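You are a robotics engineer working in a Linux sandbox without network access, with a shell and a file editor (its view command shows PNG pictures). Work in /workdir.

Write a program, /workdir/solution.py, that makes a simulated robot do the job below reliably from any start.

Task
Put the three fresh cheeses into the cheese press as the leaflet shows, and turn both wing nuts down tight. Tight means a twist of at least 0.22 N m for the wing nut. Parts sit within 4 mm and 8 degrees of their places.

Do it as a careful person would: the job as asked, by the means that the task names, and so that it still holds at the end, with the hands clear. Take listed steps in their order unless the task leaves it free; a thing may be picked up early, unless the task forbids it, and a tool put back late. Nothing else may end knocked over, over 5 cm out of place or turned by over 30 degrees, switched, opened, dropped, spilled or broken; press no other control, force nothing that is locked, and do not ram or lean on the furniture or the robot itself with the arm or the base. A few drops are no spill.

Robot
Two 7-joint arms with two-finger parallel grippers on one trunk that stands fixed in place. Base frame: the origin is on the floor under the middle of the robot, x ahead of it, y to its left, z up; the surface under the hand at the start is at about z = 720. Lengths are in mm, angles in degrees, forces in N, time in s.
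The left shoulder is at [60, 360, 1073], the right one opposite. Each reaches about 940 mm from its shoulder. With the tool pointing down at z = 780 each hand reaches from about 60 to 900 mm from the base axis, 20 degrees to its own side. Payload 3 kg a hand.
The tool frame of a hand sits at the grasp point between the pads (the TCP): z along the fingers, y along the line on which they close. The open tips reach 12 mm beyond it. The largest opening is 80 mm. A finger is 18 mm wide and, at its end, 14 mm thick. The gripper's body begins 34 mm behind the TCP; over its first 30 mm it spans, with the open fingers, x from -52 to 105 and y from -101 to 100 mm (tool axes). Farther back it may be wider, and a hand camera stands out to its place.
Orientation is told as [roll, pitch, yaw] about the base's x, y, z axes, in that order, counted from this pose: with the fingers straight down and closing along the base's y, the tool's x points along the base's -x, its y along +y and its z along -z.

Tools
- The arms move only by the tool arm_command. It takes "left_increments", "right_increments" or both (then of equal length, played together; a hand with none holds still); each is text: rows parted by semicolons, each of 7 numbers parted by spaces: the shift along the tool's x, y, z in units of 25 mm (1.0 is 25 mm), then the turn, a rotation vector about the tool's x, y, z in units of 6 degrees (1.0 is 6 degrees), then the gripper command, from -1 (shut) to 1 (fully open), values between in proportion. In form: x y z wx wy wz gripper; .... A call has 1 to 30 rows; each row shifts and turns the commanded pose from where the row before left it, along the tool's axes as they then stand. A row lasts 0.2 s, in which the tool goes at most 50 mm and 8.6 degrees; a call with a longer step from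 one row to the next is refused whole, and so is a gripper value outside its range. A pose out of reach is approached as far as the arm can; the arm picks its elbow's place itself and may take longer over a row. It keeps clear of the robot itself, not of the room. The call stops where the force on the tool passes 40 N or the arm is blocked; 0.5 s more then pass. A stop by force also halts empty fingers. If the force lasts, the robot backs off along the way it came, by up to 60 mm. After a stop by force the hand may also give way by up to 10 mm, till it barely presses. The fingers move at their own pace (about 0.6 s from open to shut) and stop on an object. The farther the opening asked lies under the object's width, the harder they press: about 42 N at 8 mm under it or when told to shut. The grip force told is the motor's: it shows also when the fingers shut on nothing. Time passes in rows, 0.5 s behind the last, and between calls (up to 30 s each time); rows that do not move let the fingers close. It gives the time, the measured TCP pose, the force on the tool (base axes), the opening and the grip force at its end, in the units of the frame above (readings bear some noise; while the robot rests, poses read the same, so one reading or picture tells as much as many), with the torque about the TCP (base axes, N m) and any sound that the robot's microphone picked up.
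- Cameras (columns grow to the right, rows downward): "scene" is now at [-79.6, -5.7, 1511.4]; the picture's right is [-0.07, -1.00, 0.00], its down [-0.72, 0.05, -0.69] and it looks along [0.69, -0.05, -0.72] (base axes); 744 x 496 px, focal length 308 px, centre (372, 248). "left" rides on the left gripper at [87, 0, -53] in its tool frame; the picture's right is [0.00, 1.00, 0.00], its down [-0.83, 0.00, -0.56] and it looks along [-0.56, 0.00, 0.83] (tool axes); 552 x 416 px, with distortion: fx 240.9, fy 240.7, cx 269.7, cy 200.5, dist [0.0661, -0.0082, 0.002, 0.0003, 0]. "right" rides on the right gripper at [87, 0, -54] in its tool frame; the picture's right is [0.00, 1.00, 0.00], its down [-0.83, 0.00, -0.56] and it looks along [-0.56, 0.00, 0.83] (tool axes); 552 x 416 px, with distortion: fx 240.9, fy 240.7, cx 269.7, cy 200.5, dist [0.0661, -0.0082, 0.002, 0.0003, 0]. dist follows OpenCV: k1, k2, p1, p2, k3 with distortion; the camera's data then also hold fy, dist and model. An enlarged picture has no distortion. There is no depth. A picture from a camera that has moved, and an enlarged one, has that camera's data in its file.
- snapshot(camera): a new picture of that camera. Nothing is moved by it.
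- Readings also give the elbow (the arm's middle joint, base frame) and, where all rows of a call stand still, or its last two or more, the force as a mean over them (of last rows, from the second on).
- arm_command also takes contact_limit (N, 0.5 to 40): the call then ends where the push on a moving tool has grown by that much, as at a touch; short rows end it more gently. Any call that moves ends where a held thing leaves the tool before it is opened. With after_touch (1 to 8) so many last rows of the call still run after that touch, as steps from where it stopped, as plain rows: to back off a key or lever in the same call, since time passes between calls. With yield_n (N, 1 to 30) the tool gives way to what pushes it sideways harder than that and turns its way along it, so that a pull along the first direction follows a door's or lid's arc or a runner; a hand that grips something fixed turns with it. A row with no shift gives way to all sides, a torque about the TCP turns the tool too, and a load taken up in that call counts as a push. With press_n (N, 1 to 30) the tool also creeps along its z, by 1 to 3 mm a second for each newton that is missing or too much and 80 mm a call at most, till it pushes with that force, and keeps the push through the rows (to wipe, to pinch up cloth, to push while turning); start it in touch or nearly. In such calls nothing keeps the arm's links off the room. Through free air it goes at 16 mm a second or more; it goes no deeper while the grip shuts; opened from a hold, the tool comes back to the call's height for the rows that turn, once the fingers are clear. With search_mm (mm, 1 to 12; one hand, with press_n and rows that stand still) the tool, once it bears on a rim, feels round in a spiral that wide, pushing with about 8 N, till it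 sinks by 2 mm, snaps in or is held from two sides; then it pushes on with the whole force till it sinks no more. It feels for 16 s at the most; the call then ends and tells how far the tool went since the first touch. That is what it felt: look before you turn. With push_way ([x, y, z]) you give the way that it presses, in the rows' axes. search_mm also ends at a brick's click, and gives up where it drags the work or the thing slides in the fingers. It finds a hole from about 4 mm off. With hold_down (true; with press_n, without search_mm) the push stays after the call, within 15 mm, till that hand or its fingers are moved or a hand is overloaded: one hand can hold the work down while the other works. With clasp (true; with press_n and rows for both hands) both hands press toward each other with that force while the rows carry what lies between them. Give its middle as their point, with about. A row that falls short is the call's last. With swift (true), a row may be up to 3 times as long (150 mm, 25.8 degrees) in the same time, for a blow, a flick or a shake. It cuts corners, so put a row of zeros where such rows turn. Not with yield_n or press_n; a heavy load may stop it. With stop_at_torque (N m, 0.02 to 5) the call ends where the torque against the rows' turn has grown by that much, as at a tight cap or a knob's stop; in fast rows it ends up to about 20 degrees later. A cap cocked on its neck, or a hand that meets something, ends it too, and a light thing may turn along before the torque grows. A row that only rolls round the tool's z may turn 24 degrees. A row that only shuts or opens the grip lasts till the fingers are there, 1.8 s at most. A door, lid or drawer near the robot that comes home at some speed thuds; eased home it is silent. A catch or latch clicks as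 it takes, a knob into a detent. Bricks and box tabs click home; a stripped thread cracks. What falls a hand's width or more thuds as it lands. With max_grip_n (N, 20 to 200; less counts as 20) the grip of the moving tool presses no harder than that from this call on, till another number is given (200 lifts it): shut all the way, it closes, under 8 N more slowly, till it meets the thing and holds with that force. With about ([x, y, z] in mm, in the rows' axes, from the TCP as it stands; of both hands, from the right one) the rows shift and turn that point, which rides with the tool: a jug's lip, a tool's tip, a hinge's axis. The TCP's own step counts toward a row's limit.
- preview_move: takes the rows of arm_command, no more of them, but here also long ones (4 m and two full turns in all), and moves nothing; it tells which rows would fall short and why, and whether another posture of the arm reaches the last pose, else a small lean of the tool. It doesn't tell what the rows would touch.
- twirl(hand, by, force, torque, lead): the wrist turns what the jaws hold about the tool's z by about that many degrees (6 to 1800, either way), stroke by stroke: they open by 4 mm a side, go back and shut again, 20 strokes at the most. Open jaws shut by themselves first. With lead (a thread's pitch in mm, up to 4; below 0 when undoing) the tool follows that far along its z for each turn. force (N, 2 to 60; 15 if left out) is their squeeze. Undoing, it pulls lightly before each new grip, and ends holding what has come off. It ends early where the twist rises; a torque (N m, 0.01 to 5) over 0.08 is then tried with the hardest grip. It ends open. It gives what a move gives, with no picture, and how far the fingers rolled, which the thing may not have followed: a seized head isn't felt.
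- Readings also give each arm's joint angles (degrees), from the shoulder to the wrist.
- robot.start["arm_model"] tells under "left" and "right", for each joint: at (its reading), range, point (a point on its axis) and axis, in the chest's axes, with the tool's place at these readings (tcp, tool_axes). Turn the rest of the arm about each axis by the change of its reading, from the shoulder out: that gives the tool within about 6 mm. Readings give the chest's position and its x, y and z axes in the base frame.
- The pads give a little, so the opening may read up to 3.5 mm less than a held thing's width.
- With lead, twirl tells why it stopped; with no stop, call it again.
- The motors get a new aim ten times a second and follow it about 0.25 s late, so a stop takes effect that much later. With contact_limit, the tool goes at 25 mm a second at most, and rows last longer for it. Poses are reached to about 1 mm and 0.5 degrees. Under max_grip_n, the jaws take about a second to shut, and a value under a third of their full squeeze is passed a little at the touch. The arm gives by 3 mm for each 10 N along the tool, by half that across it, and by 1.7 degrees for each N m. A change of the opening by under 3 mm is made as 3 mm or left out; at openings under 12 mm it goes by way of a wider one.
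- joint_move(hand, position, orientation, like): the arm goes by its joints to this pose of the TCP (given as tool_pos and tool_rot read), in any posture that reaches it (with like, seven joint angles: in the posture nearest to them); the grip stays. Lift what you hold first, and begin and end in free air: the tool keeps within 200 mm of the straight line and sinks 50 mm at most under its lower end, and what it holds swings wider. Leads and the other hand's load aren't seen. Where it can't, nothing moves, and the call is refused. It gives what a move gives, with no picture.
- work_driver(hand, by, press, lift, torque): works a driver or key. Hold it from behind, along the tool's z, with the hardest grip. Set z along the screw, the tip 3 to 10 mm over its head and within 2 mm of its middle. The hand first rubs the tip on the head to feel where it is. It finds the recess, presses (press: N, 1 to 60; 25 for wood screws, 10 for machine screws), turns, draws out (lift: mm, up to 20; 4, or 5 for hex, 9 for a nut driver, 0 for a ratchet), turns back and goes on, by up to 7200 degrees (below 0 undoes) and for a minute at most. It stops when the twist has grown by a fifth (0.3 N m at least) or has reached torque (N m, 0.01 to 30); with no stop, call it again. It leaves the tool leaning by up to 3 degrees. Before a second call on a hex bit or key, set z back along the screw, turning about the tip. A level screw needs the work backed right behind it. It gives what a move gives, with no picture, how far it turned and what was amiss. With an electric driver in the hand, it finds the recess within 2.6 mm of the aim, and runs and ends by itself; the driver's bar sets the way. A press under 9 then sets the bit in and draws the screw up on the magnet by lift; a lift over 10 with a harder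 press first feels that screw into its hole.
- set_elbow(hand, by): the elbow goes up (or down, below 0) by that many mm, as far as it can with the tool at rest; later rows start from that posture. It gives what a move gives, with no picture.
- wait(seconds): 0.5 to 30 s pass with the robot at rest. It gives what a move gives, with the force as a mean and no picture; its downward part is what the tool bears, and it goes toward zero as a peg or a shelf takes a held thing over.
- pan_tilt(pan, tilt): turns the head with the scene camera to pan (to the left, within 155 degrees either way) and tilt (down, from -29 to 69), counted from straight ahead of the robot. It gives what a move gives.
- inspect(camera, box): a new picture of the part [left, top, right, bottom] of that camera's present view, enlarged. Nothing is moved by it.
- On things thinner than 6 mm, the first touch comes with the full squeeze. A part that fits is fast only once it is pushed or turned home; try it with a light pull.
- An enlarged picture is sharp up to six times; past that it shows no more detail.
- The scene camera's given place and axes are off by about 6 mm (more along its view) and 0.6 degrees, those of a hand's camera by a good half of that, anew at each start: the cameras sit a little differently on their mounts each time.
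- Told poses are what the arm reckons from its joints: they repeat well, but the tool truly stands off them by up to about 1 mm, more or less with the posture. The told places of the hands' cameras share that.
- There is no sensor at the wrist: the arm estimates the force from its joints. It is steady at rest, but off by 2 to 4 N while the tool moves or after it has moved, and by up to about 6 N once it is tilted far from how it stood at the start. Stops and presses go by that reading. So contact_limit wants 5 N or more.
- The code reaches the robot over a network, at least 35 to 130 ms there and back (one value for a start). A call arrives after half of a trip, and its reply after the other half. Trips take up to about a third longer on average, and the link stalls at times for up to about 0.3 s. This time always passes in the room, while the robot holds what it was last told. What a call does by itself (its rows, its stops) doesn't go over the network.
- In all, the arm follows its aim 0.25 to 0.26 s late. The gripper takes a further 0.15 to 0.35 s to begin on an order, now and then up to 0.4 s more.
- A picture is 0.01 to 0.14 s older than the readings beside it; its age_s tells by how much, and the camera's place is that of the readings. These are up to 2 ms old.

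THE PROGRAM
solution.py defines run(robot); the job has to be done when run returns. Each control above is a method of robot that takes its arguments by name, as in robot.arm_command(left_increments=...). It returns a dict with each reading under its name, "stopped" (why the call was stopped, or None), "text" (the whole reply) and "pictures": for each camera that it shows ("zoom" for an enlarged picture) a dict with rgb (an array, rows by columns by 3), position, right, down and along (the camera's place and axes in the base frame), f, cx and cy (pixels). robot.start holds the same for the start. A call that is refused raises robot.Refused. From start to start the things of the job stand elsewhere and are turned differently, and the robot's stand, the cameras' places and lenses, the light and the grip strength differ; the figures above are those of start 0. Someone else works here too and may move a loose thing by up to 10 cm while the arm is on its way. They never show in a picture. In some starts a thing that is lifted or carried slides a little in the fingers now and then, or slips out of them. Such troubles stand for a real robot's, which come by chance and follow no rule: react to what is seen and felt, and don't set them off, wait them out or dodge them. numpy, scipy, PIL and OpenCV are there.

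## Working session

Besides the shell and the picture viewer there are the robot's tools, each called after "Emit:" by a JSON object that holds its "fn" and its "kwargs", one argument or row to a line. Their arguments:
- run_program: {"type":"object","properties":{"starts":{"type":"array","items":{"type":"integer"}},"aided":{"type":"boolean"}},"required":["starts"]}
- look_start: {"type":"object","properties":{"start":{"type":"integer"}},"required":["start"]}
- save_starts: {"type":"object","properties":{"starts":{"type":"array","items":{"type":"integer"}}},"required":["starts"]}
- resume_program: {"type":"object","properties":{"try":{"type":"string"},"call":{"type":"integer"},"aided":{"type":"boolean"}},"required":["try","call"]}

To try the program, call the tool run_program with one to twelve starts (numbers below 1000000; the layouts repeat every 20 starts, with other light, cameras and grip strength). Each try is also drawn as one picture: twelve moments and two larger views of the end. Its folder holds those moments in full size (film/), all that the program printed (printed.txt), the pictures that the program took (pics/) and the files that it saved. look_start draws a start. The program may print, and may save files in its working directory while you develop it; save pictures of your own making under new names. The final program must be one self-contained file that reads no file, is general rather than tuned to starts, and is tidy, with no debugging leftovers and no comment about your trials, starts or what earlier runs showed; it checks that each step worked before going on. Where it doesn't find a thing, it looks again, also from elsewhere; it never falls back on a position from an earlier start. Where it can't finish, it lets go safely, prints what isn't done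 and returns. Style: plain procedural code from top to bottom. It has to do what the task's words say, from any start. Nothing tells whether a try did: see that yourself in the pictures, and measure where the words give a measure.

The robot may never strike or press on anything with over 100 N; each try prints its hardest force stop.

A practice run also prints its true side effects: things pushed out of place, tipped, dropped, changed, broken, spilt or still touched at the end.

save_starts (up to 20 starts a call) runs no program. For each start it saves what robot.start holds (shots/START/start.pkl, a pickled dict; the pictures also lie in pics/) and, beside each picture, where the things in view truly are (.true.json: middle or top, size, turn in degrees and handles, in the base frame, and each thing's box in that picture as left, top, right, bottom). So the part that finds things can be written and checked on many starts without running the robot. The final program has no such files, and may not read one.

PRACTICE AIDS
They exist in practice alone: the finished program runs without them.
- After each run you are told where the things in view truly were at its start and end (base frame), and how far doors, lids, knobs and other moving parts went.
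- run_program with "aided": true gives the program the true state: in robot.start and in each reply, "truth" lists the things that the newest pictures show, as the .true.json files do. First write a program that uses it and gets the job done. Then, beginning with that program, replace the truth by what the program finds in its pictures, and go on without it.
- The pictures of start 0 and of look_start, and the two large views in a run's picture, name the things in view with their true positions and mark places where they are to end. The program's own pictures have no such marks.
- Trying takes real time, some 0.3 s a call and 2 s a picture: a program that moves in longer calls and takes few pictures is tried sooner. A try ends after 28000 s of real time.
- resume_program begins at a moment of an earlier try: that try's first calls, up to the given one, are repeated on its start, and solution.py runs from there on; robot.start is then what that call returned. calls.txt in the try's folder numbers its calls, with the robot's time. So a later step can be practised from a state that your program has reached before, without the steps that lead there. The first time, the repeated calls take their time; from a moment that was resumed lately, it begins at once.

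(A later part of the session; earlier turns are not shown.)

```bash
cd /workdir; cat src/p4_vision.py src/p5_find.py
```

```text
# ---------------------------------------------------------------- pictures

FINE, COARSE = (3, 2.5, 2, 1.5, 1.2, 1, 0.8, 0.8), (8, 6, 5, 4, 3, 3)


def told_pose(picture):
    pose = shift(picture["position"])
    pose[:3, :3] = Rotation.from_matrix(np.array([picture[axis] for axis in ("right", "down", "along")]).T).as_matrix()
    return pose


def make_view(picture, pose):
    light = np.sqrt(picture["rgb"].astype(np.float32) + 2)
    light *= 10 / np.median(light)
    smooth = cv2.GaussianBlur(light, (0, 0), 1.2)
    slopes = [cv2.Sobel(smooth, cv2.CV_32F, *axis, scale=1 / 8) for axis in ((1, 0), (0, 1))]
    return SimpleNamespace(pose=pose, eye=pose[:3, 3], f=picture["f"], rgb=picture["rgb"], light=light, slopes=slopes,
                           centre=np.array([picture["cx"], picture["cy"]]) - 0.5,
                           size=np.array(light.shape[1::-1]), hands=[], maps={})


def picture_of(camera, point, radius):
    """An enlarged picture of what lies within a radius of a point."""
    lens = world.lens[camera]
    carrier = tool(camera) if camera in HANDS else np.eye(4)
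    local = apply(inv(carrier @ world.mount[camera]), point)
    slope = local[:2] / max(local[2], 1)
    square, (k1, k2) = slope @ slope, lens.get("dist", (0, 0))[:2]
    pixel = np.array([lens["cx"], lens["cy"]]) + lens["f"] * slope * (1 + k1 * square + k2 * square ** 2)
    size = lens["size"]
    half = size * np.clip(lens["f"] * radius * np.sqrt(1 + square) / max(local[2], 1) / size[1], 1 / 14, 0.5)
    pixel = np.clip(pixel, half, size - half)
    box = [int(round(value)) for value in (*pixel - half, *pixel + half)]
    picture = command("inspect", camera=camera, box=box)["pictures"]["zoom"]
    view = make_view(picture, told_pose(picture) @ world.correction[camera])
    view.hands = [(inv(tool(hand)), opening(hand)) for hand in HANDS]
    return view


def project(view, points):
    local = (points - view.eye) @ view.pose[:3, :3]
    return local[..., :2] / np.maximum(local[..., 2:], 1) * view.f + view.centre


def on_level(view, pixel, height):
    """The point at a height that shows at a pixel."""
    sight = view.pose[:3, :3] @ np.append((pixel - view.centre) / view.f, 1)
    return view.eye + sight * (height - view.eye[2]) / sight[2]


def in_picture(view, pixels, margin=3):
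    return ((pixels > margin) & (pixels < view.size - margin)).all(-1)


def sample(image, pixels):
    pixels = pixels.astype(np.float32)
    return cv2.remap(image, pixels[..., 0], pixels[..., 1], cv2.INTER_LINEAR, borderMode=cv2.BORDER_REPLICATE)


def facing_edges(kind, pose, view):
    """The edges of a shape that the shape itself does not hide, in its own frame."""
    eye = apply(inv(pose), view.eye)
    edges = shape_edges(kind, eye)
    steps = np.r_[0.4, 0.8, 1.5:12:1.5, 12:(30 if kind == "nut" else 70):2.5]
    rays = edges[:, None, :3] + unit(eye - edges[:, None, :3]) * steps[:, None]
    return edges[shape_gap(kind, rays).min(1) > -0.1]


def unhidden(points, view, ignore=()):
    """Which points neither a known thing nor a hand hides."""
    rays = points[:, None] + unit(view.eye - points[:, None]) * np.r_[1:30:2, 30:110:4, 110:200:8][:, None]
    short = norm(rays - points[:, None], axis=-1) < norm(view.eye - points, axis=-1)[:, None] - 35
    hidden = np.zeros(rays.shape[:2], bool)
    for thing in world.things:
        if thing.kind != "board" and not any(thing is other for other in ignore):
            near = norm(rays - middle(thing.kind, thing.pose), axis=-1) < RADIUS[thing.kind] + 2
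            hidden[near] |= gap_to(thing, rays[near]) < 0.6
    for frame, width in view.hands:
        local = apply(frame, rays)
        near = short & (box_gap(local, (-55, -105, -260), (112, 105, 14)) < 0)
        if near.any():
            boxes = (*finger_boxes(width), *BODY_BOXES)
            hidden[near] |= np.min([box_gap(local[near], *box) for box in boxes], axis=0) < 1
    return ~hidden.any(1)


def seen_edges(kind, pose, view, ignore=()):
    edges = facing_edges(kind, pose, view)
    edges = edges[in_picture(view, project(view, apply(pose, edges[:, :3])))]
    return edges[unhidden(apply(pose, edges[:, :3]), view, ignore)]


def edge_offsets(view, pixels, normals, span):
    """How many pixels along its normal the best edge lies from each pixel, and how clear it is."""
    steps = np.arange(-span - 1, span + 2.0)
    spots = pixels[:, None] + normals[:, None] * steps[:, None]
    dx, dy = (sample(slope, spots) for slope in view.slopes)
    nx, ny = normals[:, None, None, 0], normals[:, None, None, 1]
    power = np.sqrt(np.maximum(((dx * nx + dy * ny) ** 2 - 2 * (dx * ny - dy * nx) ** 2).sum(-1), 0))
    peaks = (power[:, 1:-1] >= power[:, :-2]) & (power[:, 1:-1] > power[:, 2:])
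    merit = peaks * np.sqrt(power[:, 1:-1]) * np.exp(-1.5 * (steps[1:-1] / span) ** 2)
    best = merit.argmax(1) + 1
    before, top, after = (power[np.arange(len(best)), best + i] for i in (-1, 0, 1))
    offsets = steps[best] + np.clip(0.5 * (before - after) / np.minimum(before - 2 * top + after, -1e-6), -0.5, 0.5)
    return offsets, (merit.max(1) > 0) * (top > 0.05) * top / (top + 0.1)


def edge_errors(view, pose, edges, span):
    """For each edge point: its miss in mm, how that changes as the point moves, and its weight."""
    points = apply(pose, edges[:, :3])
    pixels = project(view, points)
    along = unit(project(view, points + 0.1 * edges[:, 3:] @ pose[:3, :3].T) - pixels)
    normals = along @ [[0, 1], [-1, 0]]
    rates = np.stack([((project(view, points + 0.1 * axis) - pixels) * normals).sum(1) * 10 for axis in (X, Y, Z)], 1)
    scale = np.maximum(norm(rates, axis=1), 1e-6)
    offsets, weights = edge_offsets(view, pixels, normals, max(2, int(round(span * np.median(scale)))))
    return points, offsets / scale, rates / scale[:, None], weights


def fit_edges(edges_for, pose, pivot, views, spread, spans, axes=np.eye(4)):
    """Moves a pose until its edges lie on those of the pictures.

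    spread tells how far the pose may be off: shifts along the axes, then turns about them at the pivot.
    Returns the pose and the share of its edges that the pictures bear out.
    """
    start, change, frame = pose, np.zeros(6), np.kron(np.eye(2), axes[:3, :3])
    stiffness = frame @ np.diag(0.1 / np.square(spread)) @ frame.T
    for index, span in enumerate(spans):
        if index % 3 == 0:
            edges = [edges_for(pose, view) for view in views]
        parts = [edge_errors(view, pose, seen, span) for view, seen in zip(views, edges) if len(seen) > 5]
        if not parts:
            return start, 0.0
        points, misses, rates, weights = (np.concatenate(part) for part in zip(*parts))
        rates = np.c_[rates, np.radians(np.cross(points - pivot - change[:3], rates))]
        step = np.zeros(6)
        for _ in range(6):
            trust = weights ** 2 / (1 + ((misses - rates @ step) / (span / 4)) ** 2)
            step = np.linalg.solve(rates.T @ (rates * trust[:, None]) + stiffness,
                                   rates.T @ (trust * misses) - stiffness @ change)
        pose = shift(step[:3]) @ turn_about(pivot + change[:3], step[3:]) @ pose
        change += step
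    agreed = np.minimum(1.6 * weights, 1) * np.exp(-((misses - rates @ step) / (0.6 * spans[-1])) ** 2)
    return pose, agreed.sum() / (len(agreed) + 10)


def level(slide_by, turn_by):
    """The spread of a thing that stands level at a known height."""
    return slide_by, slide_by, 0.001, 0.001, 0.001, turn_by


def refine(kind, pose, views, spread=(4, 4, 4, 10, 10, 10), ignore=(), spans=FINE, axes=np.eye(4)):
    return fit_edges(lambda at, view: seen_edges(kind, at, view, ignore), pose, middle(kind, pose),
                     views, spread, spans, axes)


def edge_maps(view, shrink):
    """Where a shrunk picture has edges, in each of twelve directions, and where it has small brassy patches."""
    if shrink not in view.maps:
        small = cv2.resize(view.light, None, fx=1 / shrink, fy=1 / shrink, interpolation=cv2.INTER_AREA)
        small = cv2.GaussianBlur(small, (0, 0), 0.8)
        dx, dy = (cv2.Sobel(small, cv2.CV_32F, *axis, scale=1 / 8) for axis in ((1, 0), (0, 1)))
        xx, xy, yy = (cv2.GaussianBlur((a * b).sum(-1), (0, 0), 1.0) for a, b in ((dx, dx), (dx, dy), (dy, dy)))
        maps = []
        for angle in np.arange(12) * np.pi / 12:
            across = (xx + yy) / 2 - (xx - yy) / 2 * np.cos(2 * angle) - xy * np.sin(2 * angle)
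            power = np.sqrt(np.maximum(across - 5 * (xx + yy - across), 0))
            power = (power / (power + 0.15)).astype(np.float32)
            power = cv2.dilate(power, np.ones((3, 3), np.uint8)) / 2 + power / 2
            maps.append(power - 0.7 * cv2.GaussianBlur(power, (0, 0), 6))
        warmth = cv2.GaussianBlur(2 * np.log(small[..., 0] / small[..., 2]), (0, 0), 0.8)
        patch = cv2.morphologyEx(warmth, cv2.MORPH_TOPHAT, cv2.getStructuringElement(cv2.MORPH_ELLIPSE, (27, 27)))
        view.maps[shrink] = np.array(maps + [np.minimum(patch / 0.3, 1) * (warmth > 0.65)], np.float32)
    return view.maps[shrink]


def slide(kind, poses, view, reach, grain=1.0):
    """Slides the edges of each pose over the picture; returns (match, pose) with the best first."""
    centre = middle(kind, poses[0])
    scale = view.f / max(apply(inv(view.pose), centre)[2], 1)
    shrink = max(1.0, round(2 * scale * grain) / 2)
    square = centre + reach * np.array([X + Y, X - Y, Y - X, -X - Y])
    half = np.ceil(np.ptp(project(view, square), axis=0) / 2 / shrink).astype(int).clip(1, 150)
    maps = np.pad(edge_maps(view, shrink), ((0, 0), (2 * half[1],) * 2, (2 * half[0],) * 2))
    windows = np.lib.stride_tricks.sliding_window_view(maps, 2 * half[::-1] + 1, axis=(1, 2))

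    def response(layers, pixels):
        spots = np.round((pixels + 0.5) / shrink - 0.5).astype(int) + half
        inside = ((spots >= 0) & (spots < windows.shape[2:0:-1])).all(1)
        return windows[layers[inside], spots[inside, 1], spots[inside, 0]].sum(0) / (len(pixels) + 10)

    matches = []
    for pose in poses:
        edges = facing_edges(kind, pose, view)
        edges = edges[::len(edges) // 90 + 1]
        pixels = project(view, apply(pose, edges[:, :3]))
        along = project(view, apply(pose, edges[:, :3] + 0.1 * edges[:, 3:])) - pixels
        total = response(np.round(np.arctan2(along[:, 1], along[:, 0]) * 12 / np.pi).astype(int) % 12, pixels)
        if kind == "nut":
            pixels = project(view, apply(pose, inner_points(kind)[::2]))
            total = 0.6 * total + 0.35 * response(np.full(len(pixels), 12), pixels)
        best = np.array(np.unravel_index(total.argmax(), total.shape))[::-1] - half
        centre = middle(kind, pose)
        found = on_level(view, project(view, centre) + best * shrink, centre[2])
        matches.append((total.max(), shift(found - centre) @ pose))
    return sorted(matches, key=lambda match: -match[0])


def calibrate(hand):
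    """Finds how the hand's camera truly sits, from the edges of the fingers."""
    views = []
    for width, spots in ((80, ((50, 34), (-50, 34))), (45, ((0, 48),)), (10, ((0, 30),))):
        set_jaws(hand, width)
        for y, radius in spots:
            view = picture_of(hand, apply(tool(hand), (0, y, -8)), radius)
            view.pose = world.mount[hand]
            view.eye, view.edges = view.pose[:3, 3], finger_edges(opening(hand))
            views.append(view)

    def edges_for(pose, view):
        return view.edges[in_picture(view, project(view, apply(pose, view.edges[:, :3])))]

    fits = [fit_edges(edges_for, shift(start), views[0].eye, views, (4, 4, 4, 0.25, 0.25, 0.25),
                      (3, 3, 2, 1.5, 1, 0.7, 0.5, 0.5, 0.4))
            for start in (0 * X, *(3 * np.array(corner) for corner in product((1, -1), repeat=3)))]
    pose, score = max(fits, key=lambda fit: fit[1])
    world.correction[hand] = inv(world.mount[hand]) @ inv(pose) @ world.mount[hand]
    return score


def look(hand, point, radius, distance, direction=Z):
    """Brings the hand's camera to look at a point from about a direction, and takes the picture."""
    sight = apply(turn(-22 * Y), Z)
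    inward = unit((SHOULDER[hand] - point) * (1, 1, 0))
    _, yaw_now, _ = attitude(hand, tool(hand))
    options = []
    for pull, farther in product((0, 0.25, 0.5, 0.9), (0, 50)):
        way = unit(unit(direction) + pull * inward)
        for yaw in range(0, 360, 20):
            pose = turn(yaw * Z) @ DOWN
            pose = turn(turn_between(apply(pose, sight), -way)) @ pose
            pose = shift(point + (distance + farther) * way) @ pose @ shift(-world.mount[hand][:3, 3])
            swing, yaw, _ = attitude(hand, pose)
            options.append((3 * pull + farther / 50 + abs(yaw - yaw_now) / 300, pose, norm(swing)))
    ranked = []
    for cost, pose, swing in sorted(options, key=lambda option: option[0] + (option[2] / 50) ** 2):
        if len(ranked) < 12:
            cost += pose_cost(hand, pose, opening(hand), finger_room=20)
            ranked += [(cost, pose)] * bool(np.isfinite(cost))
    for _, pose in sorted(ranked, key=lambda option: option[0]):
        if in_reach(hand, route(hand, pose)):
            travel(hand, pose)
            return picture_of(hand, point, radius)
    raise Trouble(f"the {hand} hand finds no place to look from")


def begin(robot):
    world.robot, world.reading, world.things = robot, robot.start, []
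    world.jaws = {hand: 80.0 for hand in HANDS}
    world.table = 720.0
    world.middle = shift((770, 0, world.table))
    world.lost_at = world.middle[:3, 3]
    world.lens, world.mount, world.correction = {}, {}, {}
    for camera in (*HANDS, "scene"):
        picture = command("snapshot", camera=camera)["pictures"][camera]
        world.lens[camera] = dict(picture, rgb=None, size=np.array(picture["rgb"].shape[1::-1]))
        world.mount[camera] = inv(tool(camera) if camera in HANDS else np.eye(4)) @ told_pose(picture)
        world.correction[camera] = np.eye(4)


# ---------------------------------------------------------------- finding things

PARTS = {"mould": 3, "cheese": 3, "follower": 3, "nut": 2}
BLUE_TO_RED = {"mould": (0.84, 1.8), "cheese": (0.62, 1.2), "follower": (0.3, 0.76), "nut": (0.1, 0.56)}


@lru_cache(maxsize=None)
def stances(kind, fallen=False):
    """The ways in which a thing may rest, with its middle over the origin."""
    if kind == "nut":
        rests = ((180, 0), (65, 0), (90, 45), (90, -45)) if fallen else ((90, 0), (90, 20), (90, -20), (125, 0), (0, 0))
        turns = [turn(yaw * Z) @ turn(tip * X) @ turn(roll * Z) for yaw in range(0, 360, 15) for tip, roll in rests]
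    elif kind in ("bed", "board", "leaflet"):
        turns = [turn(yaw * Z) for yaw in np.arange(-20, 21, 2.0)]
    elif kind == "beam":
        turns = [turn(yaw * Z) for yaw in np.arange(-90, 90, 1.5) if fallen == (abs(yaw) > 16)]
    elif fallen:
        tips = {"mould": (90,), "cheese": (90,), "follower": (115,)}[kind]
        turns = [turn(tip * bearing(yaw)) for tip in tips for yaw in range(0, 360, 15)] + [turn(180 * X)]
    else:
        turns = [np.eye(4)] + [turn(tip * bearing(yaw)) for tip, step in ((11, 45), (21, 30))
                               for yaw in range(0, 360, step)]
    foot = {"bed": 10, "beam": 22, "board": 0, "leaflet": 0, "nut": 3}.get(kind, 6)
    return [shift((foot + HEIGHT[kind] / 2) * Z) @ rotation @ shift(-HEIGHT[kind] / 2 * Z) for rotation in turns]


def right_colour(kind, pose, view):
    """Whether the picture is as blue, relative to red, as the part should be."""
    colours = sample(view.rgb, project(view, apply(pose, inner_points(kind)))[None])[0] + 1.0
    least, most = BLUE_TO_RED.get(kind, (0, np.inf))
    return least < np.median(colours[:, 2] / colours[:, 0]) < most


def scan(kind, poses, view, centre, extent, cell=50.0, grain=1.0, floor=0.0):
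    """The best matches of a shape's poses over a stretch of the table, one for each place."""
    matches = []
    for offset in product(*(np.arange(-np.ceil(half / cell - 0.5), half / cell + 0.5) * cell for half in extent)):
        spot = shift((*centre[:2] + offset, world.table + floor))
        if in_picture(view, project(view, middle(kind, spot @ poses[0])), -10):
            matches += slide(kind, [spot @ pose for pose in poses], view, 0.55 * cell, grain)[:1]
    distinct = []
    for match in sorted(matches, key=lambda match: -match[0]):
        if all(norm(middle(kind, match[1]) - middle(kind, other[1])) > 12 for other in distinct):
            distinct.append(match)
    return distinct


def best_fit(kind, poses, views, reach, spread=(4, 4, 4, 8, 8, 8), ignore=(), tries=4, grain=1.0):
    """Of the poses that match the first view best within reach, the one that all views bear out best."""
    fits = []
    for _, pose in slide(kind, poses, views[0], reach, grain)[:tries]:
        if len(views) > 1:
            pose, _ = refine(kind, pose, views[:1], spread, ignore, (3, 2, 1.5))
        pose, score = refine(kind, pose, views, spread, ignore)
        upturned = kind in ("mould", "follower") and lean(pose) > 135
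        fits.append((pose, score * right_colour(kind, pose, views[0]) * (1 - 0.25 * upturned)))
    return max(fits, key=lambda fit: fit[1])


def resting_at(kind, point, fallen=False, floor=0.0):
    turns = stances(kind) + stances(kind, True) * fallen
    return [shift((*point[:2], world.table + floor)) @ stance for stance in turns]


def sightings(kind, views, half, fallen, floor=0.0):
    """Places around the first view's spot where a part of this kind may lie, as (merit, pose)."""
    view, found = views[0], []
    rough = stances(kind)[::5 if kind == "nut" else 1] + stances(kind, True)[::4 if kind == "nut" else 2] * fallen
    for match, pose in scan(kind, rough, view, view.spot, (half, half), floor=floor)[:10]:
        if match > 0.2 and right_colour(kind, pose, view) and not taken(kind, pose):
            pose, score = best_fit(kind, resting_at(kind, middle(kind, pose), fallen, floor), views, 14, tries=3)
            whole = len(seen_edges(kind, pose, view)) / len(facing_edges(kind, pose, view))
            found.append((match + score * np.sqrt(whole), pose))
    return found


def taken(kind, pose):
    """Whether a known part already stands there, or the place lies behind the leaflet's foot."""
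    centre = middle(kind, pose)
    rivals = [thing for thing in world.things if thing.kind == kind or thing.kind in PARTS and not thing.placed]
    return (any(norm(middle(rival.kind, rival.pose) - centre) < 0.6 * (RADIUS[kind] + RADIUS[rival.kind]) for rival in rivals)
            or any(gap_to(thing, centre) < 8 for thing in things_of("leaflet")))


def search(kind, view, centre, extent, tries=2):
    """The best fit of a long thing anywhere in a stretch of the table."""
    matches = scan(kind, stances(kind), view, np.array(centre), extent, 80, 1.4)[:tries]
    fits = [refine(kind, pose, [view], level(10, 3), spans=COARSE) for _, pose in matches]
    return max(fits, key=lambda fit: fit[1], default=(np.eye(4), 0.0))


def overviews():
    """Pictures of the middle of the table: from the head, then from each hand."""
    centre = np.array([720.0, 0, world.table + 40])
    yield picture_of("scene", centre, 330)
    for hand in HANDS:
        yield look(hand, centre, 330, 420, np.array([-0.6, 0.3 * SIDE[hand], 1]))
        park(hand)


def bed_views(bed):
    views = []
    for hand in HANDS:
        side = SIDE[hand]
        park(OTHER[hand])
        views.append(look(hand, apply(bed, (-55, 60 * side, 30)), 130, 300, np.array([-0.3, 0.2 * side, 1])))
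        views.append(look(hand, apply(bed, (0, 80 * side, 70)), 95, 260, np.array([-0.7, 0.5 * side, 1])))
    return views


def fit_bed(rough, views, reach):
    ignore = things_of("bed")
    pose = slide("bed", [rough @ turn(yaw * Z) for yaw in range(-6, 7)], views[0], reach)[0][1]
    return refine("bed", pose, views, level(4, 2), ignore)


def find_press():
    """Finds the bed, the beam, the board under them and the leaflet behind them."""
    for overview in overviews():
        rough, score = search("bed", overview, (770, 0), (140, 220))
        if score > 0.35:
            views = bed_views(rough)
            bed, score = fit_bed(rough, views, 40)
            if score > 0.2:
                break
    else:
        raise Trouble("the bed of the press is not in sight")
    world.things = [make_thing("bed", bed)]
    aim = turn_about(overview.eye, turn_between(unit(bed[:3, 3] - overview.eye), unit(rough[:3, 3] - overview.eye)))
    seen, _ = fit_edges(lambda at, view: facing_edges("bed", at, view), aim @ bed, overview.eye, [overview],
                        (4, 4, 4, 0.6, 0.6, 0.6), COARSE)
    overview.pose = bed @ inv(seen) @ overview.pose
    overview.eye = overview.pose[:3, 3]
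    beam, _ = search("beam", overview, apply(bed, -120 * X), (100, 100))
    beam, score = refine("beam", beam, views[::2], level(4, 2))
    if score < 0.2:
        raise Trouble("the beam is not in sight")
    world.middle = shift((0, 0, world.table - beam[2, 3])) @ beam @ shift(72 * X)
    world.things += [make_thing("beam", beam), make_thing("board", world.middle)]
    for hand in HANDS:
        park(hand)
    behind = picture_of("scene", np.array([950.0, -150, world.table + 130]), 330)
    leaflet, score = search("leaflet", behind, (1030, -150), (120, 280), 3)
    if score < 0.35:
        leaflet = shift((0, 0, world.table - bed[2, 3])) @ bed @ shift(190 * X)
    world.things.append(make_thing("leaflet", leaflet))


def find_bed_again():
    """Measures the bed anew; what sits in it has gone along."""
    bed = the("bed")
    pose, score = fit_bed(bed.pose, bed_views(bed.pose), 30)
    if score < 0.2:
        rough, _ = search("bed", picture_of("scene", bed.pose[:3, 3], 330), bed.pose[:2, 3], (120, 120))
        pose, score = fit_bed(rough, bed_views(rough), 40)
    if score < 0.2:
        raise Trouble("the bed of the press is not in sight")
    move_bed(pose)


def find_beam(point):
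    """Looks from both sides for the beam, however it lies around a point."""
    spot, views, fits = np.array([*point[:2], world.table + 30]), [], []
    for hand in HANDS:
        park(OTHER[hand])
        views.append(look(hand, spot, 260, 380, np.array([-0.4, 0.3 * SIDE[hand], 1])))
    for view, height in product(views, (-20, 0, 35, 90)):
        for _, pose in slide("beam", resting_at("beam", spot, True, height), view, 150, 1.4)[:4]:
            pose, _ = refine("beam", pose, views, (10, 10, 10, 6, 6, 3), spans=COARSE)
            fits.append(refine("beam", pose, views))
    pose, score = max(fits, key=lambda fit: fit[1])
    if score < 0.35:
        raise Trouble("the beam is not in sight")
    world.things.append(make_thing("beam", respin("beam", pose, pose)))
    return score


def move_bed(pose):
    change = pose @ inv(the("bed").pose)
    for thing in world.things:
        if thing.placed or thing.kind == "bed":
            thing.pose = change @ thing.pose


def missing():
    return [kind for kind in PARTS if len(things_of(kind)) < PARTS[kind]]


def take_stock(views, fallen, least):
    """Adds the missing parts that these pictures show."""
    for kind in missing():
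        found = [sighting for view in views for sighting in sightings(kind, [view], 125, fallen)]
        for merit, pose in sorted(found, key=lambda sighting: -sighting[0]):
            if merit > least and kind in missing() and not taken(kind, pose):
                world.things.append(make_thing(kind, respin(kind, pose, pose)))


def tile(spot):
    hand = nearer_hand(spot)
    park(OTHER[hand])
    view = look(hand, spot, 135, 320)
    view.spot = spot
    return view


def survey():
    """Looks over the board and the table around it until all parts are found."""
    spots = [(-90, 440), (90, 440), (90, 230), (-90, 230), (-120, 0), (-90, -230), (90, -230), (90, -440), (-90, -440)]
    views = [tile(apply(world.middle, (x, y, 25))) for x, y in spots]
    board = the("board")
    board.pose, _ = refine("board", board.pose, views, level(4, 1))
    take_stock(views, False, 0.72)
    take_stock(views, True, 0.62)


def find_on_press(kind, point):
    """Looks from two sides for a part that may have dropped into a seat, or onto the press at any height."""
    spot = np.array([*point[:2], world.table + 80])
    views, found = look_twice(spot, 115, 280), []
    for y in RECESSES if kind in SEAT else ():
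        pose = the("bed").pose @ shift((0, y, SEAT[kind]))
        if not taken(kind, pose):
            pose, score = refine(kind, pose, views, (2, 2, 2, 4, 4, 4))
            found.append((0.35 + score, pose))
    for pair, floor in product((views, views[::-1]), range(35, 156, 20)):
        pair[0].spot = spot
        found += sightings(kind, pair, 75, True, floor)
    merit, pose = max(found, key=lambda sighting: sighting[0], default=(0, None))
    if merit > 0.8:
        world.things.append(make_thing(kind, respin(kind, pose, pose)))
    return merit


def over_bed(point, margin=0):
    return (np.abs(apply(inv(the("bed").pose), point)[:2]) < (48 + margin, 148 + margin)).all()


def find_again(kind, point):
    """Looks for a missing part around the place where it was, and then everywhere."""
    spot, bed = np.array([*point[:2], world.table + 25]), the("bed").pose
    if over_bed(spot, 15):
        find_on_press(kind, apply(bed, np.clip(apply(inv(bed), spot)[1], -100, 100) * Y))
    for offset in (0 * X, -90 * X + 90 * Y, -90 * X - 90 * Y, 90 * X):
        if kind in missing():
            take_stock([tile(spot + offset)], True, 0.66)
    if kind in missing():
        survey()
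    for y in (-80, 80):
        if kind in missing():
            find_on_press(kind, apply(bed, y * Y))


def respin(kind, pose, like):
    """Of the poses in which a shape looks the same, the one nearest to another pose."""
    if kind in ("cheese", "beam") and pose[:3, 2] @ (Z - 0.5 * X + 0.2 * like[:3, 2]) < 0:
        pose = pose @ turn_about(HEIGHT[kind] / 2 * Z, 180 * X)
    spin = heading((inv(pose) @ like)[:3, 0])
    return pose @ turn((180 * round(spin / 180) if kind in ("beam", "nut") else spin) * Z)


def examine(thing, views):
    """Measures from close by how a loose part lies."""
    kind, centre = thing.kind, middle(thing.kind, thing.pose)
    known = kind == "beam" or kind == "nut" and len(views) == 1
    spread = (2, 2, 0.1, 0.5, 0.5, 2) if known else (4, 4, 4, 8, 8, 8)
    pose, score = refine(kind, thing.pose, views, spread, [thing])
    if not known and (score < 0.6 or len(views) > 1):
        floor = centre[2] - middle(kind, stances(kind)[0])[2] - world.table
        poses = resting_at(kind, centre, True, floor * (floor > 20))
        pose, score = max((pose, score), best_fit(kind, poses, views, 20, spread, [thing], 8), key=lambda fit: fit[1])
    if score < 0.45:
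        lose(thing, f"a {kind} is not where it was")
    thing.pose = respin(kind, pose, thing.pose)
    return score


def look_twice(point, radius, distance):
    """Two pictures of a point from either side, by the nearer hand."""
    hand = nearer_hand(point)
    park(OTHER[hand])
    inward = heading(SHOULDER[hand] - point)
    return [look(hand, point, radius, distance, Z + 0.65 * bearing(inward + side)) for side in (50, -50)]


def study(thing):
    radius = RADIUS[thing.kind]
    examine(thing, look_twice(middle(thing.kind, thing.pose), radius + 14, radius + 136))
```

```bash
cd /workdir; cat src/p6_handle.py src/p7_steps.py
```

```text
# ---------------------------------------------------------------- choosing a grip
# A hold is the tool's pose in the frame of a part. A place is a seat on a base thing.

OPEN_BY, LET_GO_BY, STAND_OFF = 15, 10, 70
ACROSS = turn(-90 * Z) @ DOWN
HUB = turn(-22.5 * Z) @ shift(15 * Z) @ DOWN


def make_place(base, offset, entry=0.0, floor=0.0, spin_step=15):
    """Above the seat, the part first meets the base at entry, and the fingers have to stay over floor."""
    return SimpleNamespace(base=base, offset=offset, entry=entry, floor=floor, spin_step=spin_step)


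def seat(place):
    return place.base.pose @ place.offset


def cheapest_first(options):
    return sorted((option for option in options if np.isfinite(option[0])), key=lambda option: option[0])


def pad_holds(drawback, frame, contacts, width, offsets):
    """Slides the pads about and keeps the holds in which they cover the points of contact."""
    found = []
    for x, z in offsets:
        hold = frame @ shift((-x, 0, -z))
        along, _, deep = apply(inv(hold), contacts).T
        margin = np.min([9 - abs(along), deep + 6, 12 - deep, (18 - abs(along) - deep) / 1.4])
        if margin > 1:
            found.append((drawback + 3 * np.exp(-margin / 2), hold, width))
    return found


def both_ways(*angles):
    return sorted({side * angle for angle in angles for side in (1, -1)})


def nut_holds(nut):
    """Holds across the wings' tips, across the hub's faces, and on the faces of one wing."""
    found, up = [], nut.pose[2, :3]
    roll = np.clip(wrap(heading(up) - 90, 180), -24, 24) * (40 < lean(nut.pose) < 140)
    for skew, tilt in product({round(roll), round(roll / 2)}, both_ways(0, 20, 35, 45, 55, 67, 90, 115, 135, 160, 180)):
        corner = np.array([21, np.clip(skew / 4, -WING_HALF, WING_HALF), 0])
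        frame = shift(14 * Z) @ turn(skew * Z) @ turn(tilt * X) @ ACROSS
        found += pad_holds(abs(skew) / 40, frame, [14 * Z + corner, 14 * Z - corner], 40,
                           product((0, 2.5, -2.5, 5, -5), np.arange(1, 11, 1.25)))
    for face, roll, skew in product((90, -90), both_ways(0, 10, 20), both_ways(0, 8, 16)):
        frame = shift(5.5 * Z) @ turn(roll * Z) @ turn((face + skew) * X) @ DOWN
        found += [(0.7 + abs(roll) / 25 + abs(skew) / 12, frame @ shift(-(13.5 + abs(roll) / 9) * Z), 11)]
    for end, tilt in product((1, -1), (-20, 0, 20, 40, 60, 90, 120)):
        frame = shift((16 * end, 0, 16 - max(tilt, 0) / 25)) @ turn(end * tilt * Y) @ DOWN
        found += [(1.0, frame @ shift((-3 * end * (tilt > 100), 0, -8)), 2 * WING_HALF)]
    return [option for option in found if up @ option[1][:3, 2] < -0.45]


def holds(thing, final):
    """The ways to hold a part, as (drawback, hold, width): those that bring it to its seat, or all."""
    if thing.kind == "nut":
        return [(0, HUB, 17)] if final else nut_holds(thing)
    if thing.kind == "beam":
        ways = [(47, 0)] if final else product(both_ways(0, 47, 100, 120, 135), both_ways(0, 6, 12, 18))
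        return [(abs(slant) / 10 + abs(y) / 120, shift((0, y, 9)) @ turn(slant * Y) @ shift(5.5 * Z) @ ACROSS,
                 32 + abs(slant) // 6) for y, slant in ways]
    width, heights = {"mould": (60, (52, 40)), "cheese": (51, (37, 27)), "follower": (24, (35, 28))}[thing.kind]
    ways = [(height, tilt, width) for height in heights for tilt in (0, 12, 25, 40, 55)]
    if not final:
        ways += [(heights[1], tilt, width) for tilt in (70, 90)]
        ways += [(15 if thing.kind == "mould" else 5, tilt, 2 * GIRTH[thing.kind]) for tilt in (115, 135, 160)]
    return [(tilt / 80 + 0.8 * (height < heights[0]), shift(height * Z) @ turn(tip * Y) @ DOWN, width)
            for height, tilt, width in ways for tip in both_ways(tilt)]


def release_pose(place, hold, width):
    """Where the tool lets go of a part: as near to its seat as the fingers get."""
    pose = seat(place) @ hold
    lowest = apply(pose, hand_skin(round(width + LET_GO_BY))[0])[:, 2].min() - seat(place)[2, 3]
    return shift(max(0, place.floor - lowest) * Z) @ pose


def put_cost(hand, place, hold, width, ignore):
    """The cost of the pose in which a part is let go; it is higher where something blocks the camera's sight."""
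    pose = release_pose(place, hold, width)
    cost = pose_cost(hand, pose, width + LET_GO_BY, ignore) + lean(place.offset) / 25 * (lean(place.offset) < 45)
    if np.isfinite(cost) and place.base.kind != "board":
        sight = apply(pose, np.linspace(0.4, 0.9, 9)[:, None] * world.mount[hand][:3, 3])
        cost += 1.5 * np.exp(-max(0, gaps_around(sight, ignore).min()) / 8)
    return cost


def ways_to_put(hand, hold, width, places, ignore=()):
    """(cost, place, hold) for each way to bring a part with this hold to one of the places."""
    spun = [(place, turn(spin * Z) @ hold) for place in places for spin in range(0, 360, place.spin_step)]
    return cheapest_first((put_cost(hand, place, hold, width, ignore), place, hold) for place, hold in spun)


def ways_to_pick(hand, thing, hold, width):
    if thing.kind == "nut":
        spun = [hold, hold @ turn(180 * Z)]
    else:
        spun = [turn(spin * Z) @ hold for spin in range(0, 360, 180 if thing.kind == "beam" else 15)]
    return cheapest_first((pose_cost(hand, thing.pose @ hold, width + OPEN_BY, [thing]), hold) for hold in spun)


def clear_approach(hand, thing, hold, width):
    return all(np.isfinite(pose_cost(hand, thing.pose @ hold @ shift(-back * Z), width + OPEN_BY, [thing]))
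               for back in np.linspace(15, STAND_OFF, 4))


def choose(things, places):
    """The easiest (hand, thing, hold, width) with which one of the things gets to one of the places, or None."""
    starts, options = [], []
    for thing in things if places else ():
        for (drawback, hold, width), hand in product(holds(thing, places[0].base.kind != "board"), HANDS):
            starts += [(drawback + cost, hand, thing, spun, width)
                       for cost, spun in ways_to_pick(hand, thing, hold, width)[:3]]
    for cost, hand, thing, hold, width in cheapest_first(starts)[:300]:
        if len(options) < 16 and clear_approach(hand, thing, hold, width):
            options = cheapest_first(options + [
                (cost + more, release_pose(place, last, width), hand, thing, hold, width)
                for more, place, last in ways_to_put(hand, hold, width, places, [thing])[:1]])
    for _, release, hand, thing, hold, width in options:
        pose = thing.pose @ hold
        park(OTHER[hand])
        if in_reach(hand, [shift(120 * Z) @ pose, pose, shift(120 * Z) @ release, release]):
            return hand, thing, hold, width
    return None


# ---------------------------------------------------------------- picking and putting

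def squeeze_gently(hand, width):
    """Holds a cheese with a few newtons, so that it keeps no dent."""
    asked = width - 1.4
    for attempt in range(3):
        if attempt:
            set_jaws(hand, width + 4)
        set_jaws(hand, asked)
        squeeze = command("wait", seconds=0.8)[hand + "_finger_force"]
        if squeeze > 2.8:
            break
        asked -= (4 - squeeze) / 4.5


def grip(hand, thing, width):
    if thing.kind == "cheese":
        squeeze_gently(hand, width)
    else:
        set_jaws(hand, 0, 35)
        command("wait", seconds=0.8)
    if abs(opening(hand) - width) > 6 or not squeezing(hand):
        set_jaws(hand, width + OPEN_BY)
        move(hand, tool(hand) @ shift(-STAND_OFF * Z), 12)
        lose(thing, f"the fingers have missed the {thing.kind}")
    grasp = inv(tool(hand)) @ thing.pose
    if abs(grasp[1, 2]) < 0.1:
        grasp = turn_about(apply(grasp, HEIGHT[thing.kind] / 2 * Z),
                           turn_between(grasp[:3, 2], unit(grasp[:3, 2] * (1, 0, 1)))) @ grasp
        grasp[1, 3] = 0
    thing.hand, thing.grasp = hand, grasp


def fit_load(hand, views):
    """Measures how the held part sits in the fingers."""
    load, frame, fits = load_of(hand), tool(hand), []
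    loose = load.kind == "nut" and abs(load.grasp[1, 1]) < 0.8
    spread = (2, 1, 2, 6, 6, 6) if loose else (2, 0.3, 2, 0.5, 4, 0.5)
    for sag, swing in product((0, 5, -5, 10), (0, 10, -10)):
        start = shift(-sag * Z) @ frame @ turn(swing * Y) @ load.grasp
        fits.append(refine(load.kind, start, views, spread, [load], axes=frame))
        if fits[0][1] > 0.6:
            break
    pose, score = max(fits, key=lambda fit: fit[1] - norm((fit[0] - load.pose)[:3, 3]) / 100)
    if score > 0.45:
        load.pose, load.grasp = pose, inv(frame) @ pose
    return score


def look_at_load(hand):
    load = load_of(hand)
    if load.kind == "beam":
        views = [picture_of(hand, apply(tool(hand), (x, 0, -4)), radius) for x, radius in ((80, 16), (30, 200))]
    else:
        views = [picture_of(hand, middle(load.kind, load.pose) - 10 * Z, RADIUS[load.kind] + 15)]
    return views[0], fit_load(hand, views)


def still_fits(hand, thing, hold):
    """Looks at a part from where the hand stands; returns whether the hold is still good for it."""
    expected = thing.pose @ hold
    examine(thing, [picture_of(hand, middle(thing.kind, thing.pose), RADIUS[thing.kind] + 20)])
    change = inv(expected) @ thing.pose @ hold
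    return (norm(change[:3, 3]) < 10 and norm(turn_of(change)) < 8
            and np.isfinite(pose_cost(hand, thing.pose @ hold, opening(hand), [thing], -0.7)))


def pick(things, places):
    """Lifts the thing that is easiest to bring to one of the places; returns the hand, or None if none is."""
    for _ in range(4):
        choice = choose(things, places)
        if choice is None:
            return None
        hand, thing, hold, width = choice
        set_jaws(hand, width + OPEN_BY)
        travel(hand, thing.pose @ hold @ shift(-STAND_OFF * Z))
        if still_fits(hand, thing, hold):
            move(hand, thing.pose @ hold @ shift(-26 * Z), 15)
            if still_fits(hand, thing, hold):
                break
            move(hand, tool(hand) @ shift((26 - STAND_OFF) * Z), 15)
    else:
        raise Trouble(f"the {thing.kind} is seen differently at each look")
    pose = thing.pose @ hold
    settle(hand, pose @ shift(-25 * Z))
    if move(hand, pose, 2.5, contact_limit=6) and norm((tool(hand) - pose)[:3, 3]) > 3:
        move(hand, pose @ shift(-STAND_OFF * Z), 15)
        lose(thing, f"the fingers meet something on their way to the {thing.kind}")
    grip(hand, thing, width)
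    move(hand, shift(50 * Z) @ tool(hand), 12)
    check_load(hand)
    look_at_load(hand)
    return hand


def fit_base(base, view):
    """Corrects the place of the bed or a mould by a close picture."""
    starts = [base.pose, slide(base.kind, [base.pose], view, 8)[0][1]]
    pose, score = max((refine(base.kind, start, [view], level(2, 0.05), [base]) for start in starts),
                      key=lambda fit: fit[1])
    if score < 0.25:
        raise Trouble(f"the {base.kind} is not where it was")
    base.pose = pose
    return score


def fit_rods(views, spread):
    """Corrects the place of the bed by close pictures of its rods; returns whether they show them well."""
    bed = the("bed")
    starts = [bed.pose] + [shift(2.5 * bearing(way)) @ bed.pose for way in range(0, 360, 60)]
    fits = [refine("rods", start, views, spread, [bed]) for start in starts]
    pose, score = fits[0] if fits[0][1] > 0.55 else max(fits, key=lambda fit: fit[1])
    if score > 0.5:
        move_bed(shift((bed.pose - pose)[2, 3] * Z) @ pose)
    return score > 0.5


def line_up(hand, place, hold):
    """Holds the part just over its place; returns the pose in which to let go of it."""
    load = load_of(hand)
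    spin = hold @ load.grasp

    def poses():
        held = spin @ inv(load.grasp)
        return shift((place.entry + 9) * Z) @ seat(place) @ held, release_pose(place, held, opening(hand))

    if place.base.kind == "bed" and load.kind == "beam":
        travel(hand, shift(place.base.pose[:3, :3] @ (-40, 0, -26)) @ poses()[0])
        views = [picture_of(hand, apply(place.base.pose, (0, y, ROD_TOP - 8)), 14) for y in RODS]
        if not fit_rods(views, (2, 2, 1, 0.001, 0.001, 0.5)):
            raise Trouble("the rods are not where they were")
        move(hand, shift(28 * Z) @ tool(hand), 10)
    travel(hand, poses()[0])
    for _ in range(3):
        view, score = look_at_load(hand)
        if place.base.kind == "board":
            return poses()[1]
        if score < 0.35:
            raise Trouble(f"the {load.kind} has shifted in the fingers")
        if load.kind in ("beam", "nut"):
            fit_rods([view], level(1, 0.001))
        else:
            fit_base(place.base, view)
        hover, release = poses()
        change = inv(tool(hand)) @ hover
        settle(hand, hover)
        if norm(change[:3, 3]) < 2 and norm(turn_of(change)) < 2:
            break
    return release


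def let_go(hand):
    load_of(hand).hand = None
    set_jaws(hand, min(80, opening(hand) + LET_GO_BY))
    command("wait", seconds=0.5)
    move(hand, shift(60 * Z) @ tool(hand), 12)


def way_to(hand, places):
    """The easiest (place, hold) that the arm reaches with what it holds, or None."""
    for _, place, hold in ways_to_put(hand, inv(load_of(hand).grasp), opening(hand), places)[:12]:
        hover = shift((place.entry + 9) * Z) @ seat(place) @ hold
        if in_reach(hand, route(hand, hover) + [release_pose(place, hold, opening(hand))]):
            return place, hold
    return None


def put(hand, places):
    """Lowers the held part onto the easiest of the places and lets go; returns whether it has."""
    load = load_of(hand)
    for _ in range(3):
        way = way_to(hand, places)
        if way is None:
            break
        release = line_up(hand, *way)
        hover, expected = tool(hand), release @ load.grasp
        move(hand, release, 2.5, contact_limit=7)
        check_load(hand)
        if way[0].base.kind != "board":
            look_at_load(hand)
        if way[0].base.kind == "board" or load.pose[2, 3] - expected[2, 3] < 3.5:
            let_go(hand)
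            load.pose = respin(load.kind, seat(way[0]), load.pose)
            return True
        move(hand, hover, 5)
    return False


def free_spots(thing):
    """The best few free spots, in the board's frame: roomy ones that both hands reach."""
    board, spots = the("board"), []
    rows = (-160,) if thing.kind == "beam" else (-150, -70, 0, 70) if thing.kind == "nut" else (-70, -35, 0, 35, 70)
    for x, y in product(rows, range(-380, 381, 20)):
        offset = shift((x, y, 0 if x < -140 else 12 if x < 20 and y < -130 else 10))
        pose = board.pose @ offset
        points = apply(pose, (fixed_edges("beam") if thing.kind == "beam" else ring(30, 0))[:, :3] * (1, 1, 0) + 6 * Z)
        room = gaps_around(points + 12 * Z, [thing, board])[1:].min(initial=40)
        if gaps_around(points, [thing]).min() > 3 and room > 12 and norm((pose - thing.pose)[:2, 3]) > 15:
            far = max(norm(pose[:2, 3] - SHOULDER[hand][:2]) for hand in HANDS)
            spots.append((far / 5 - min(room, 40), offset))
    return [offset for _, offset in cheapest_first(spots)[:12:4]]


def standing_places(thing):
    """Free places for a part to stand; it may be set down a little tipped, and then drops onto its foot."""
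    board, spots = the("board"), free_spots(thing)
    if thing.kind == "beam":
        return [make_place(board, spot, floor=2, spin_step=180) for spot in spots]
    return [make_place(board, spot @ shift(GIRTH[thing.kind] * np.sin(np.radians(tip)) * Z) @ turn(tip * Y), floor=2 - tip / 3)
            for spot, tip in product(spots, (0, 12, 24))]


def lying_places(thing):
    """Free places for a part to lie with its top toward the robot."""
    girth, spin_step = GIRTH.get(thing.kind, 0), 180 if thing.kind == "nut" else 15
    return [make_place(the("board"), spot @ shift(girth * Z) @ turn(yaw * Z) @ turn(90 * X) @ shift(-HEIGHT[thing.kind] / 3 * Z),
                       floor=2 - girth, spin_step=spin_step)
            for spot, yaw in product(free_spots(thing)[:2], (-120, -90, -60)) if girth]


# ---------------------------------------------------------------- the steps of the leaflet

def beyond_reach(bed):
    """By how much the farther rod stands too far for a hand that points straight down."""
    rods = [apply(bed, y * Y) for y in RODS]
    return max(norm((rod - SHOULDER[nearer_hand(rod)])[:2]) for rod in rods) - 785


def clear_beam_away():
    """Lays the beam in front of the board, while there is still room for the hand between it and the press."""
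    beam = the("beam")
    if gap_to(the("bed"), beam.pose[:3, 3]) < 105:
        hand = pick([beam], standing_places(beam))
        if hand:
            set_aside(hand)


def draw_bed_near():
    """Slides the empty bed a little on its board, if a rod is out of reach."""
    bed = the("bed")
    if beyond_reach(bed.pose) < 3:
        return
    rim = np.vstack([outline([(48, 148, z), (-48, 148, z), (-48, -148, z), (48, -148, z)], 5) for z in (8, 20, 32)])
    options = []
    for x, y, yaw in product(range(0, -41, -5), range(-30, 31, 10), range(-10, 11, 2)):
        goal = shift((x, y, 0)) @ bed.pose @ turn(yaw * Z)
        way = norm((goal - world.bed_start)[:2, 3])
        if way < 42 and gaps_around(apply(goal, rim[:, :3]), [bed]).min() > 5:
            options.append((max(beyond_reach(goal), -10) + way / 6 + abs(yaw) / 3, goal))
    grips = cheapest_first((pose_cost(hand, bed.pose @ hold, 30), hand, hold) for hand in HANDS
                           for hold in (shift((-39.5, 0, BED_TOP + 8)) @ turn(yaw * Z) @ DOWN for yaw in (90, -90)))
    if not options or not grips:
        raise Trouble("the bed cannot be drawn within reach")
    goal, (_, hand, hold) = cheapest_first(options)[0][1], grips[0]
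    park(OTHER[hand])
    set_jaws(hand, 30)
    travel(hand, shift(30 * Z) @ bed.pose @ hold)
    fit_base(bed, picture_of(hand, apply(bed.pose, BED_TOP * Z), 70))
    move(hand, bed.pose @ hold, 4, contact_limit=8)
    set_jaws(hand, 0)
    move(hand, goal @ inv(bed.pose) @ tool(hand), 2.5)
    set_jaws(hand, 28)
    move(hand, shift(60 * Z) @ tool(hand), 12)
    bed.pose = goal
    find_bed_again()


def place_for(kind, y):
    """The seat of a part, at the recess or the rod that lies y along the bed."""
    bed = the("bed")
    if kind == "mould":
        return make_place(bed, shift((0, y, RECESS_FLOOR)), BED_TOP - RECESS_FLOOR)
    if kind == "beam":
        return make_place(bed, shift(BEAM_SEAT * Z), ROD_TOP - BEAM_SEAT, -20, 180)
    if kind == "nut":
        return make_place(bed, shift((0, y, NUT_SEAT)), ROD_TOP - NUT_SEAT)
    mould = min(things_of("mould", True), key=lambda mould: norm(mould.pose[:3, 3] - apply(bed.pose, y * Y)))
    height = SEAT[kind] - SEAT["mould"]
    return make_place(mould, shift(height * Z), HEIGHT["mould"] - height, HEIGHT["mould"] - height + 2.5)


def set_aside(hand):
    load = load_of(hand)
    if not (put(hand, standing_places(load)) or put(hand, lying_places(load))):
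        raise Trouble(f"the {hand} hand finds no place for what it holds")


def fetch(kind, place):
    """Lifts a loose part with a hold that brings it to its place; one that has dropped on the press comes first.

    A part that lies awkwardly is first stood on a free spot, or at least laid there, and gripped anew.
    """
    parts = [part for part in things_of(kind, False) if over_bed(part.pose[:3, 3])] or things_of(kind, False)
    plain = [part for part in parts if part.kind != "nut" and lean(part.pose) < 25]
    hand = pick(plain, [place])
    if hand:
        return hand
    part = min(parts, key=lambda part: lean(part.pose))
    for _ in range(6):
        if part.kind != "beam":
            study(part)
        hand = pick([part], [place])
        if hand:
            return hand
        hand = pick([part], standing_places(part)) or pick([part], lying_places(part))
        if hand is None:
            break
        set_aside(hand)
    raise Trouble(f"no {part.kind} can be brought to its place")


def on_seat(pose, seated):
    return norm((pose - seated)[:3, 3]) < 3.5 and lean(pose) < 6


def sits_right(hand, part):
    """Whether the pictures show a part on its seat; if not, it is taken to be where they show it."""
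    kind, seated, centre = part.kind, part.pose, middle(part.kind, part.pose)
    views = [picture_of(hand, centre, RADIUS[kind] + 20)]
    for side in (40, -40, None):
        raised = [shift(up * Z) @ seated for up in ((0,) if len(views) == 1 else range(0, 61, 6))]
        pose, score = max((refine(kind, start, views, (2, 2, 2, 4, 4, 4), [part]) for start in raised),
                          key=lambda fit: fit[1])
        if score > 0.4 and on_seat(pose, seated):
            return True
        if side:
            way = Z + 0.5 * bearing(heading(SHOULDER[hand] - centre) + side)
            views.append(look(hand, centre, RADIUS[kind] + 30, 130 + RADIUS[kind], way))
    if score < 0.4:
        lose(part, f"the {kind} is not seen on its seat")
    part.pose = pose
    return False


def put_in(kind, y=0):
    """Brings a mould, a cheese, a follower or the beam to its seat, unless one has dropped into it."""
    place = place_for(kind, y)
    for part, recess in product(things_of(kind, False), RECESSES):
        part.placed |= on_seat(part.pose, seat(place_for(kind, recess)))
    if any(norm((part.pose - seat(place))[:3, 3]) < 10 for part in things_of(kind, True)):
        return
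    hand = fetch(kind, place)
    part = load_of(hand)
    if not put(hand, [place]):
        raise Trouble(f"the {kind} does not go down to its seat")
    part.placed = sits_right(hand, part)
    if not part.placed:
        raise Trouble(f"the {kind} does not sit right")
```

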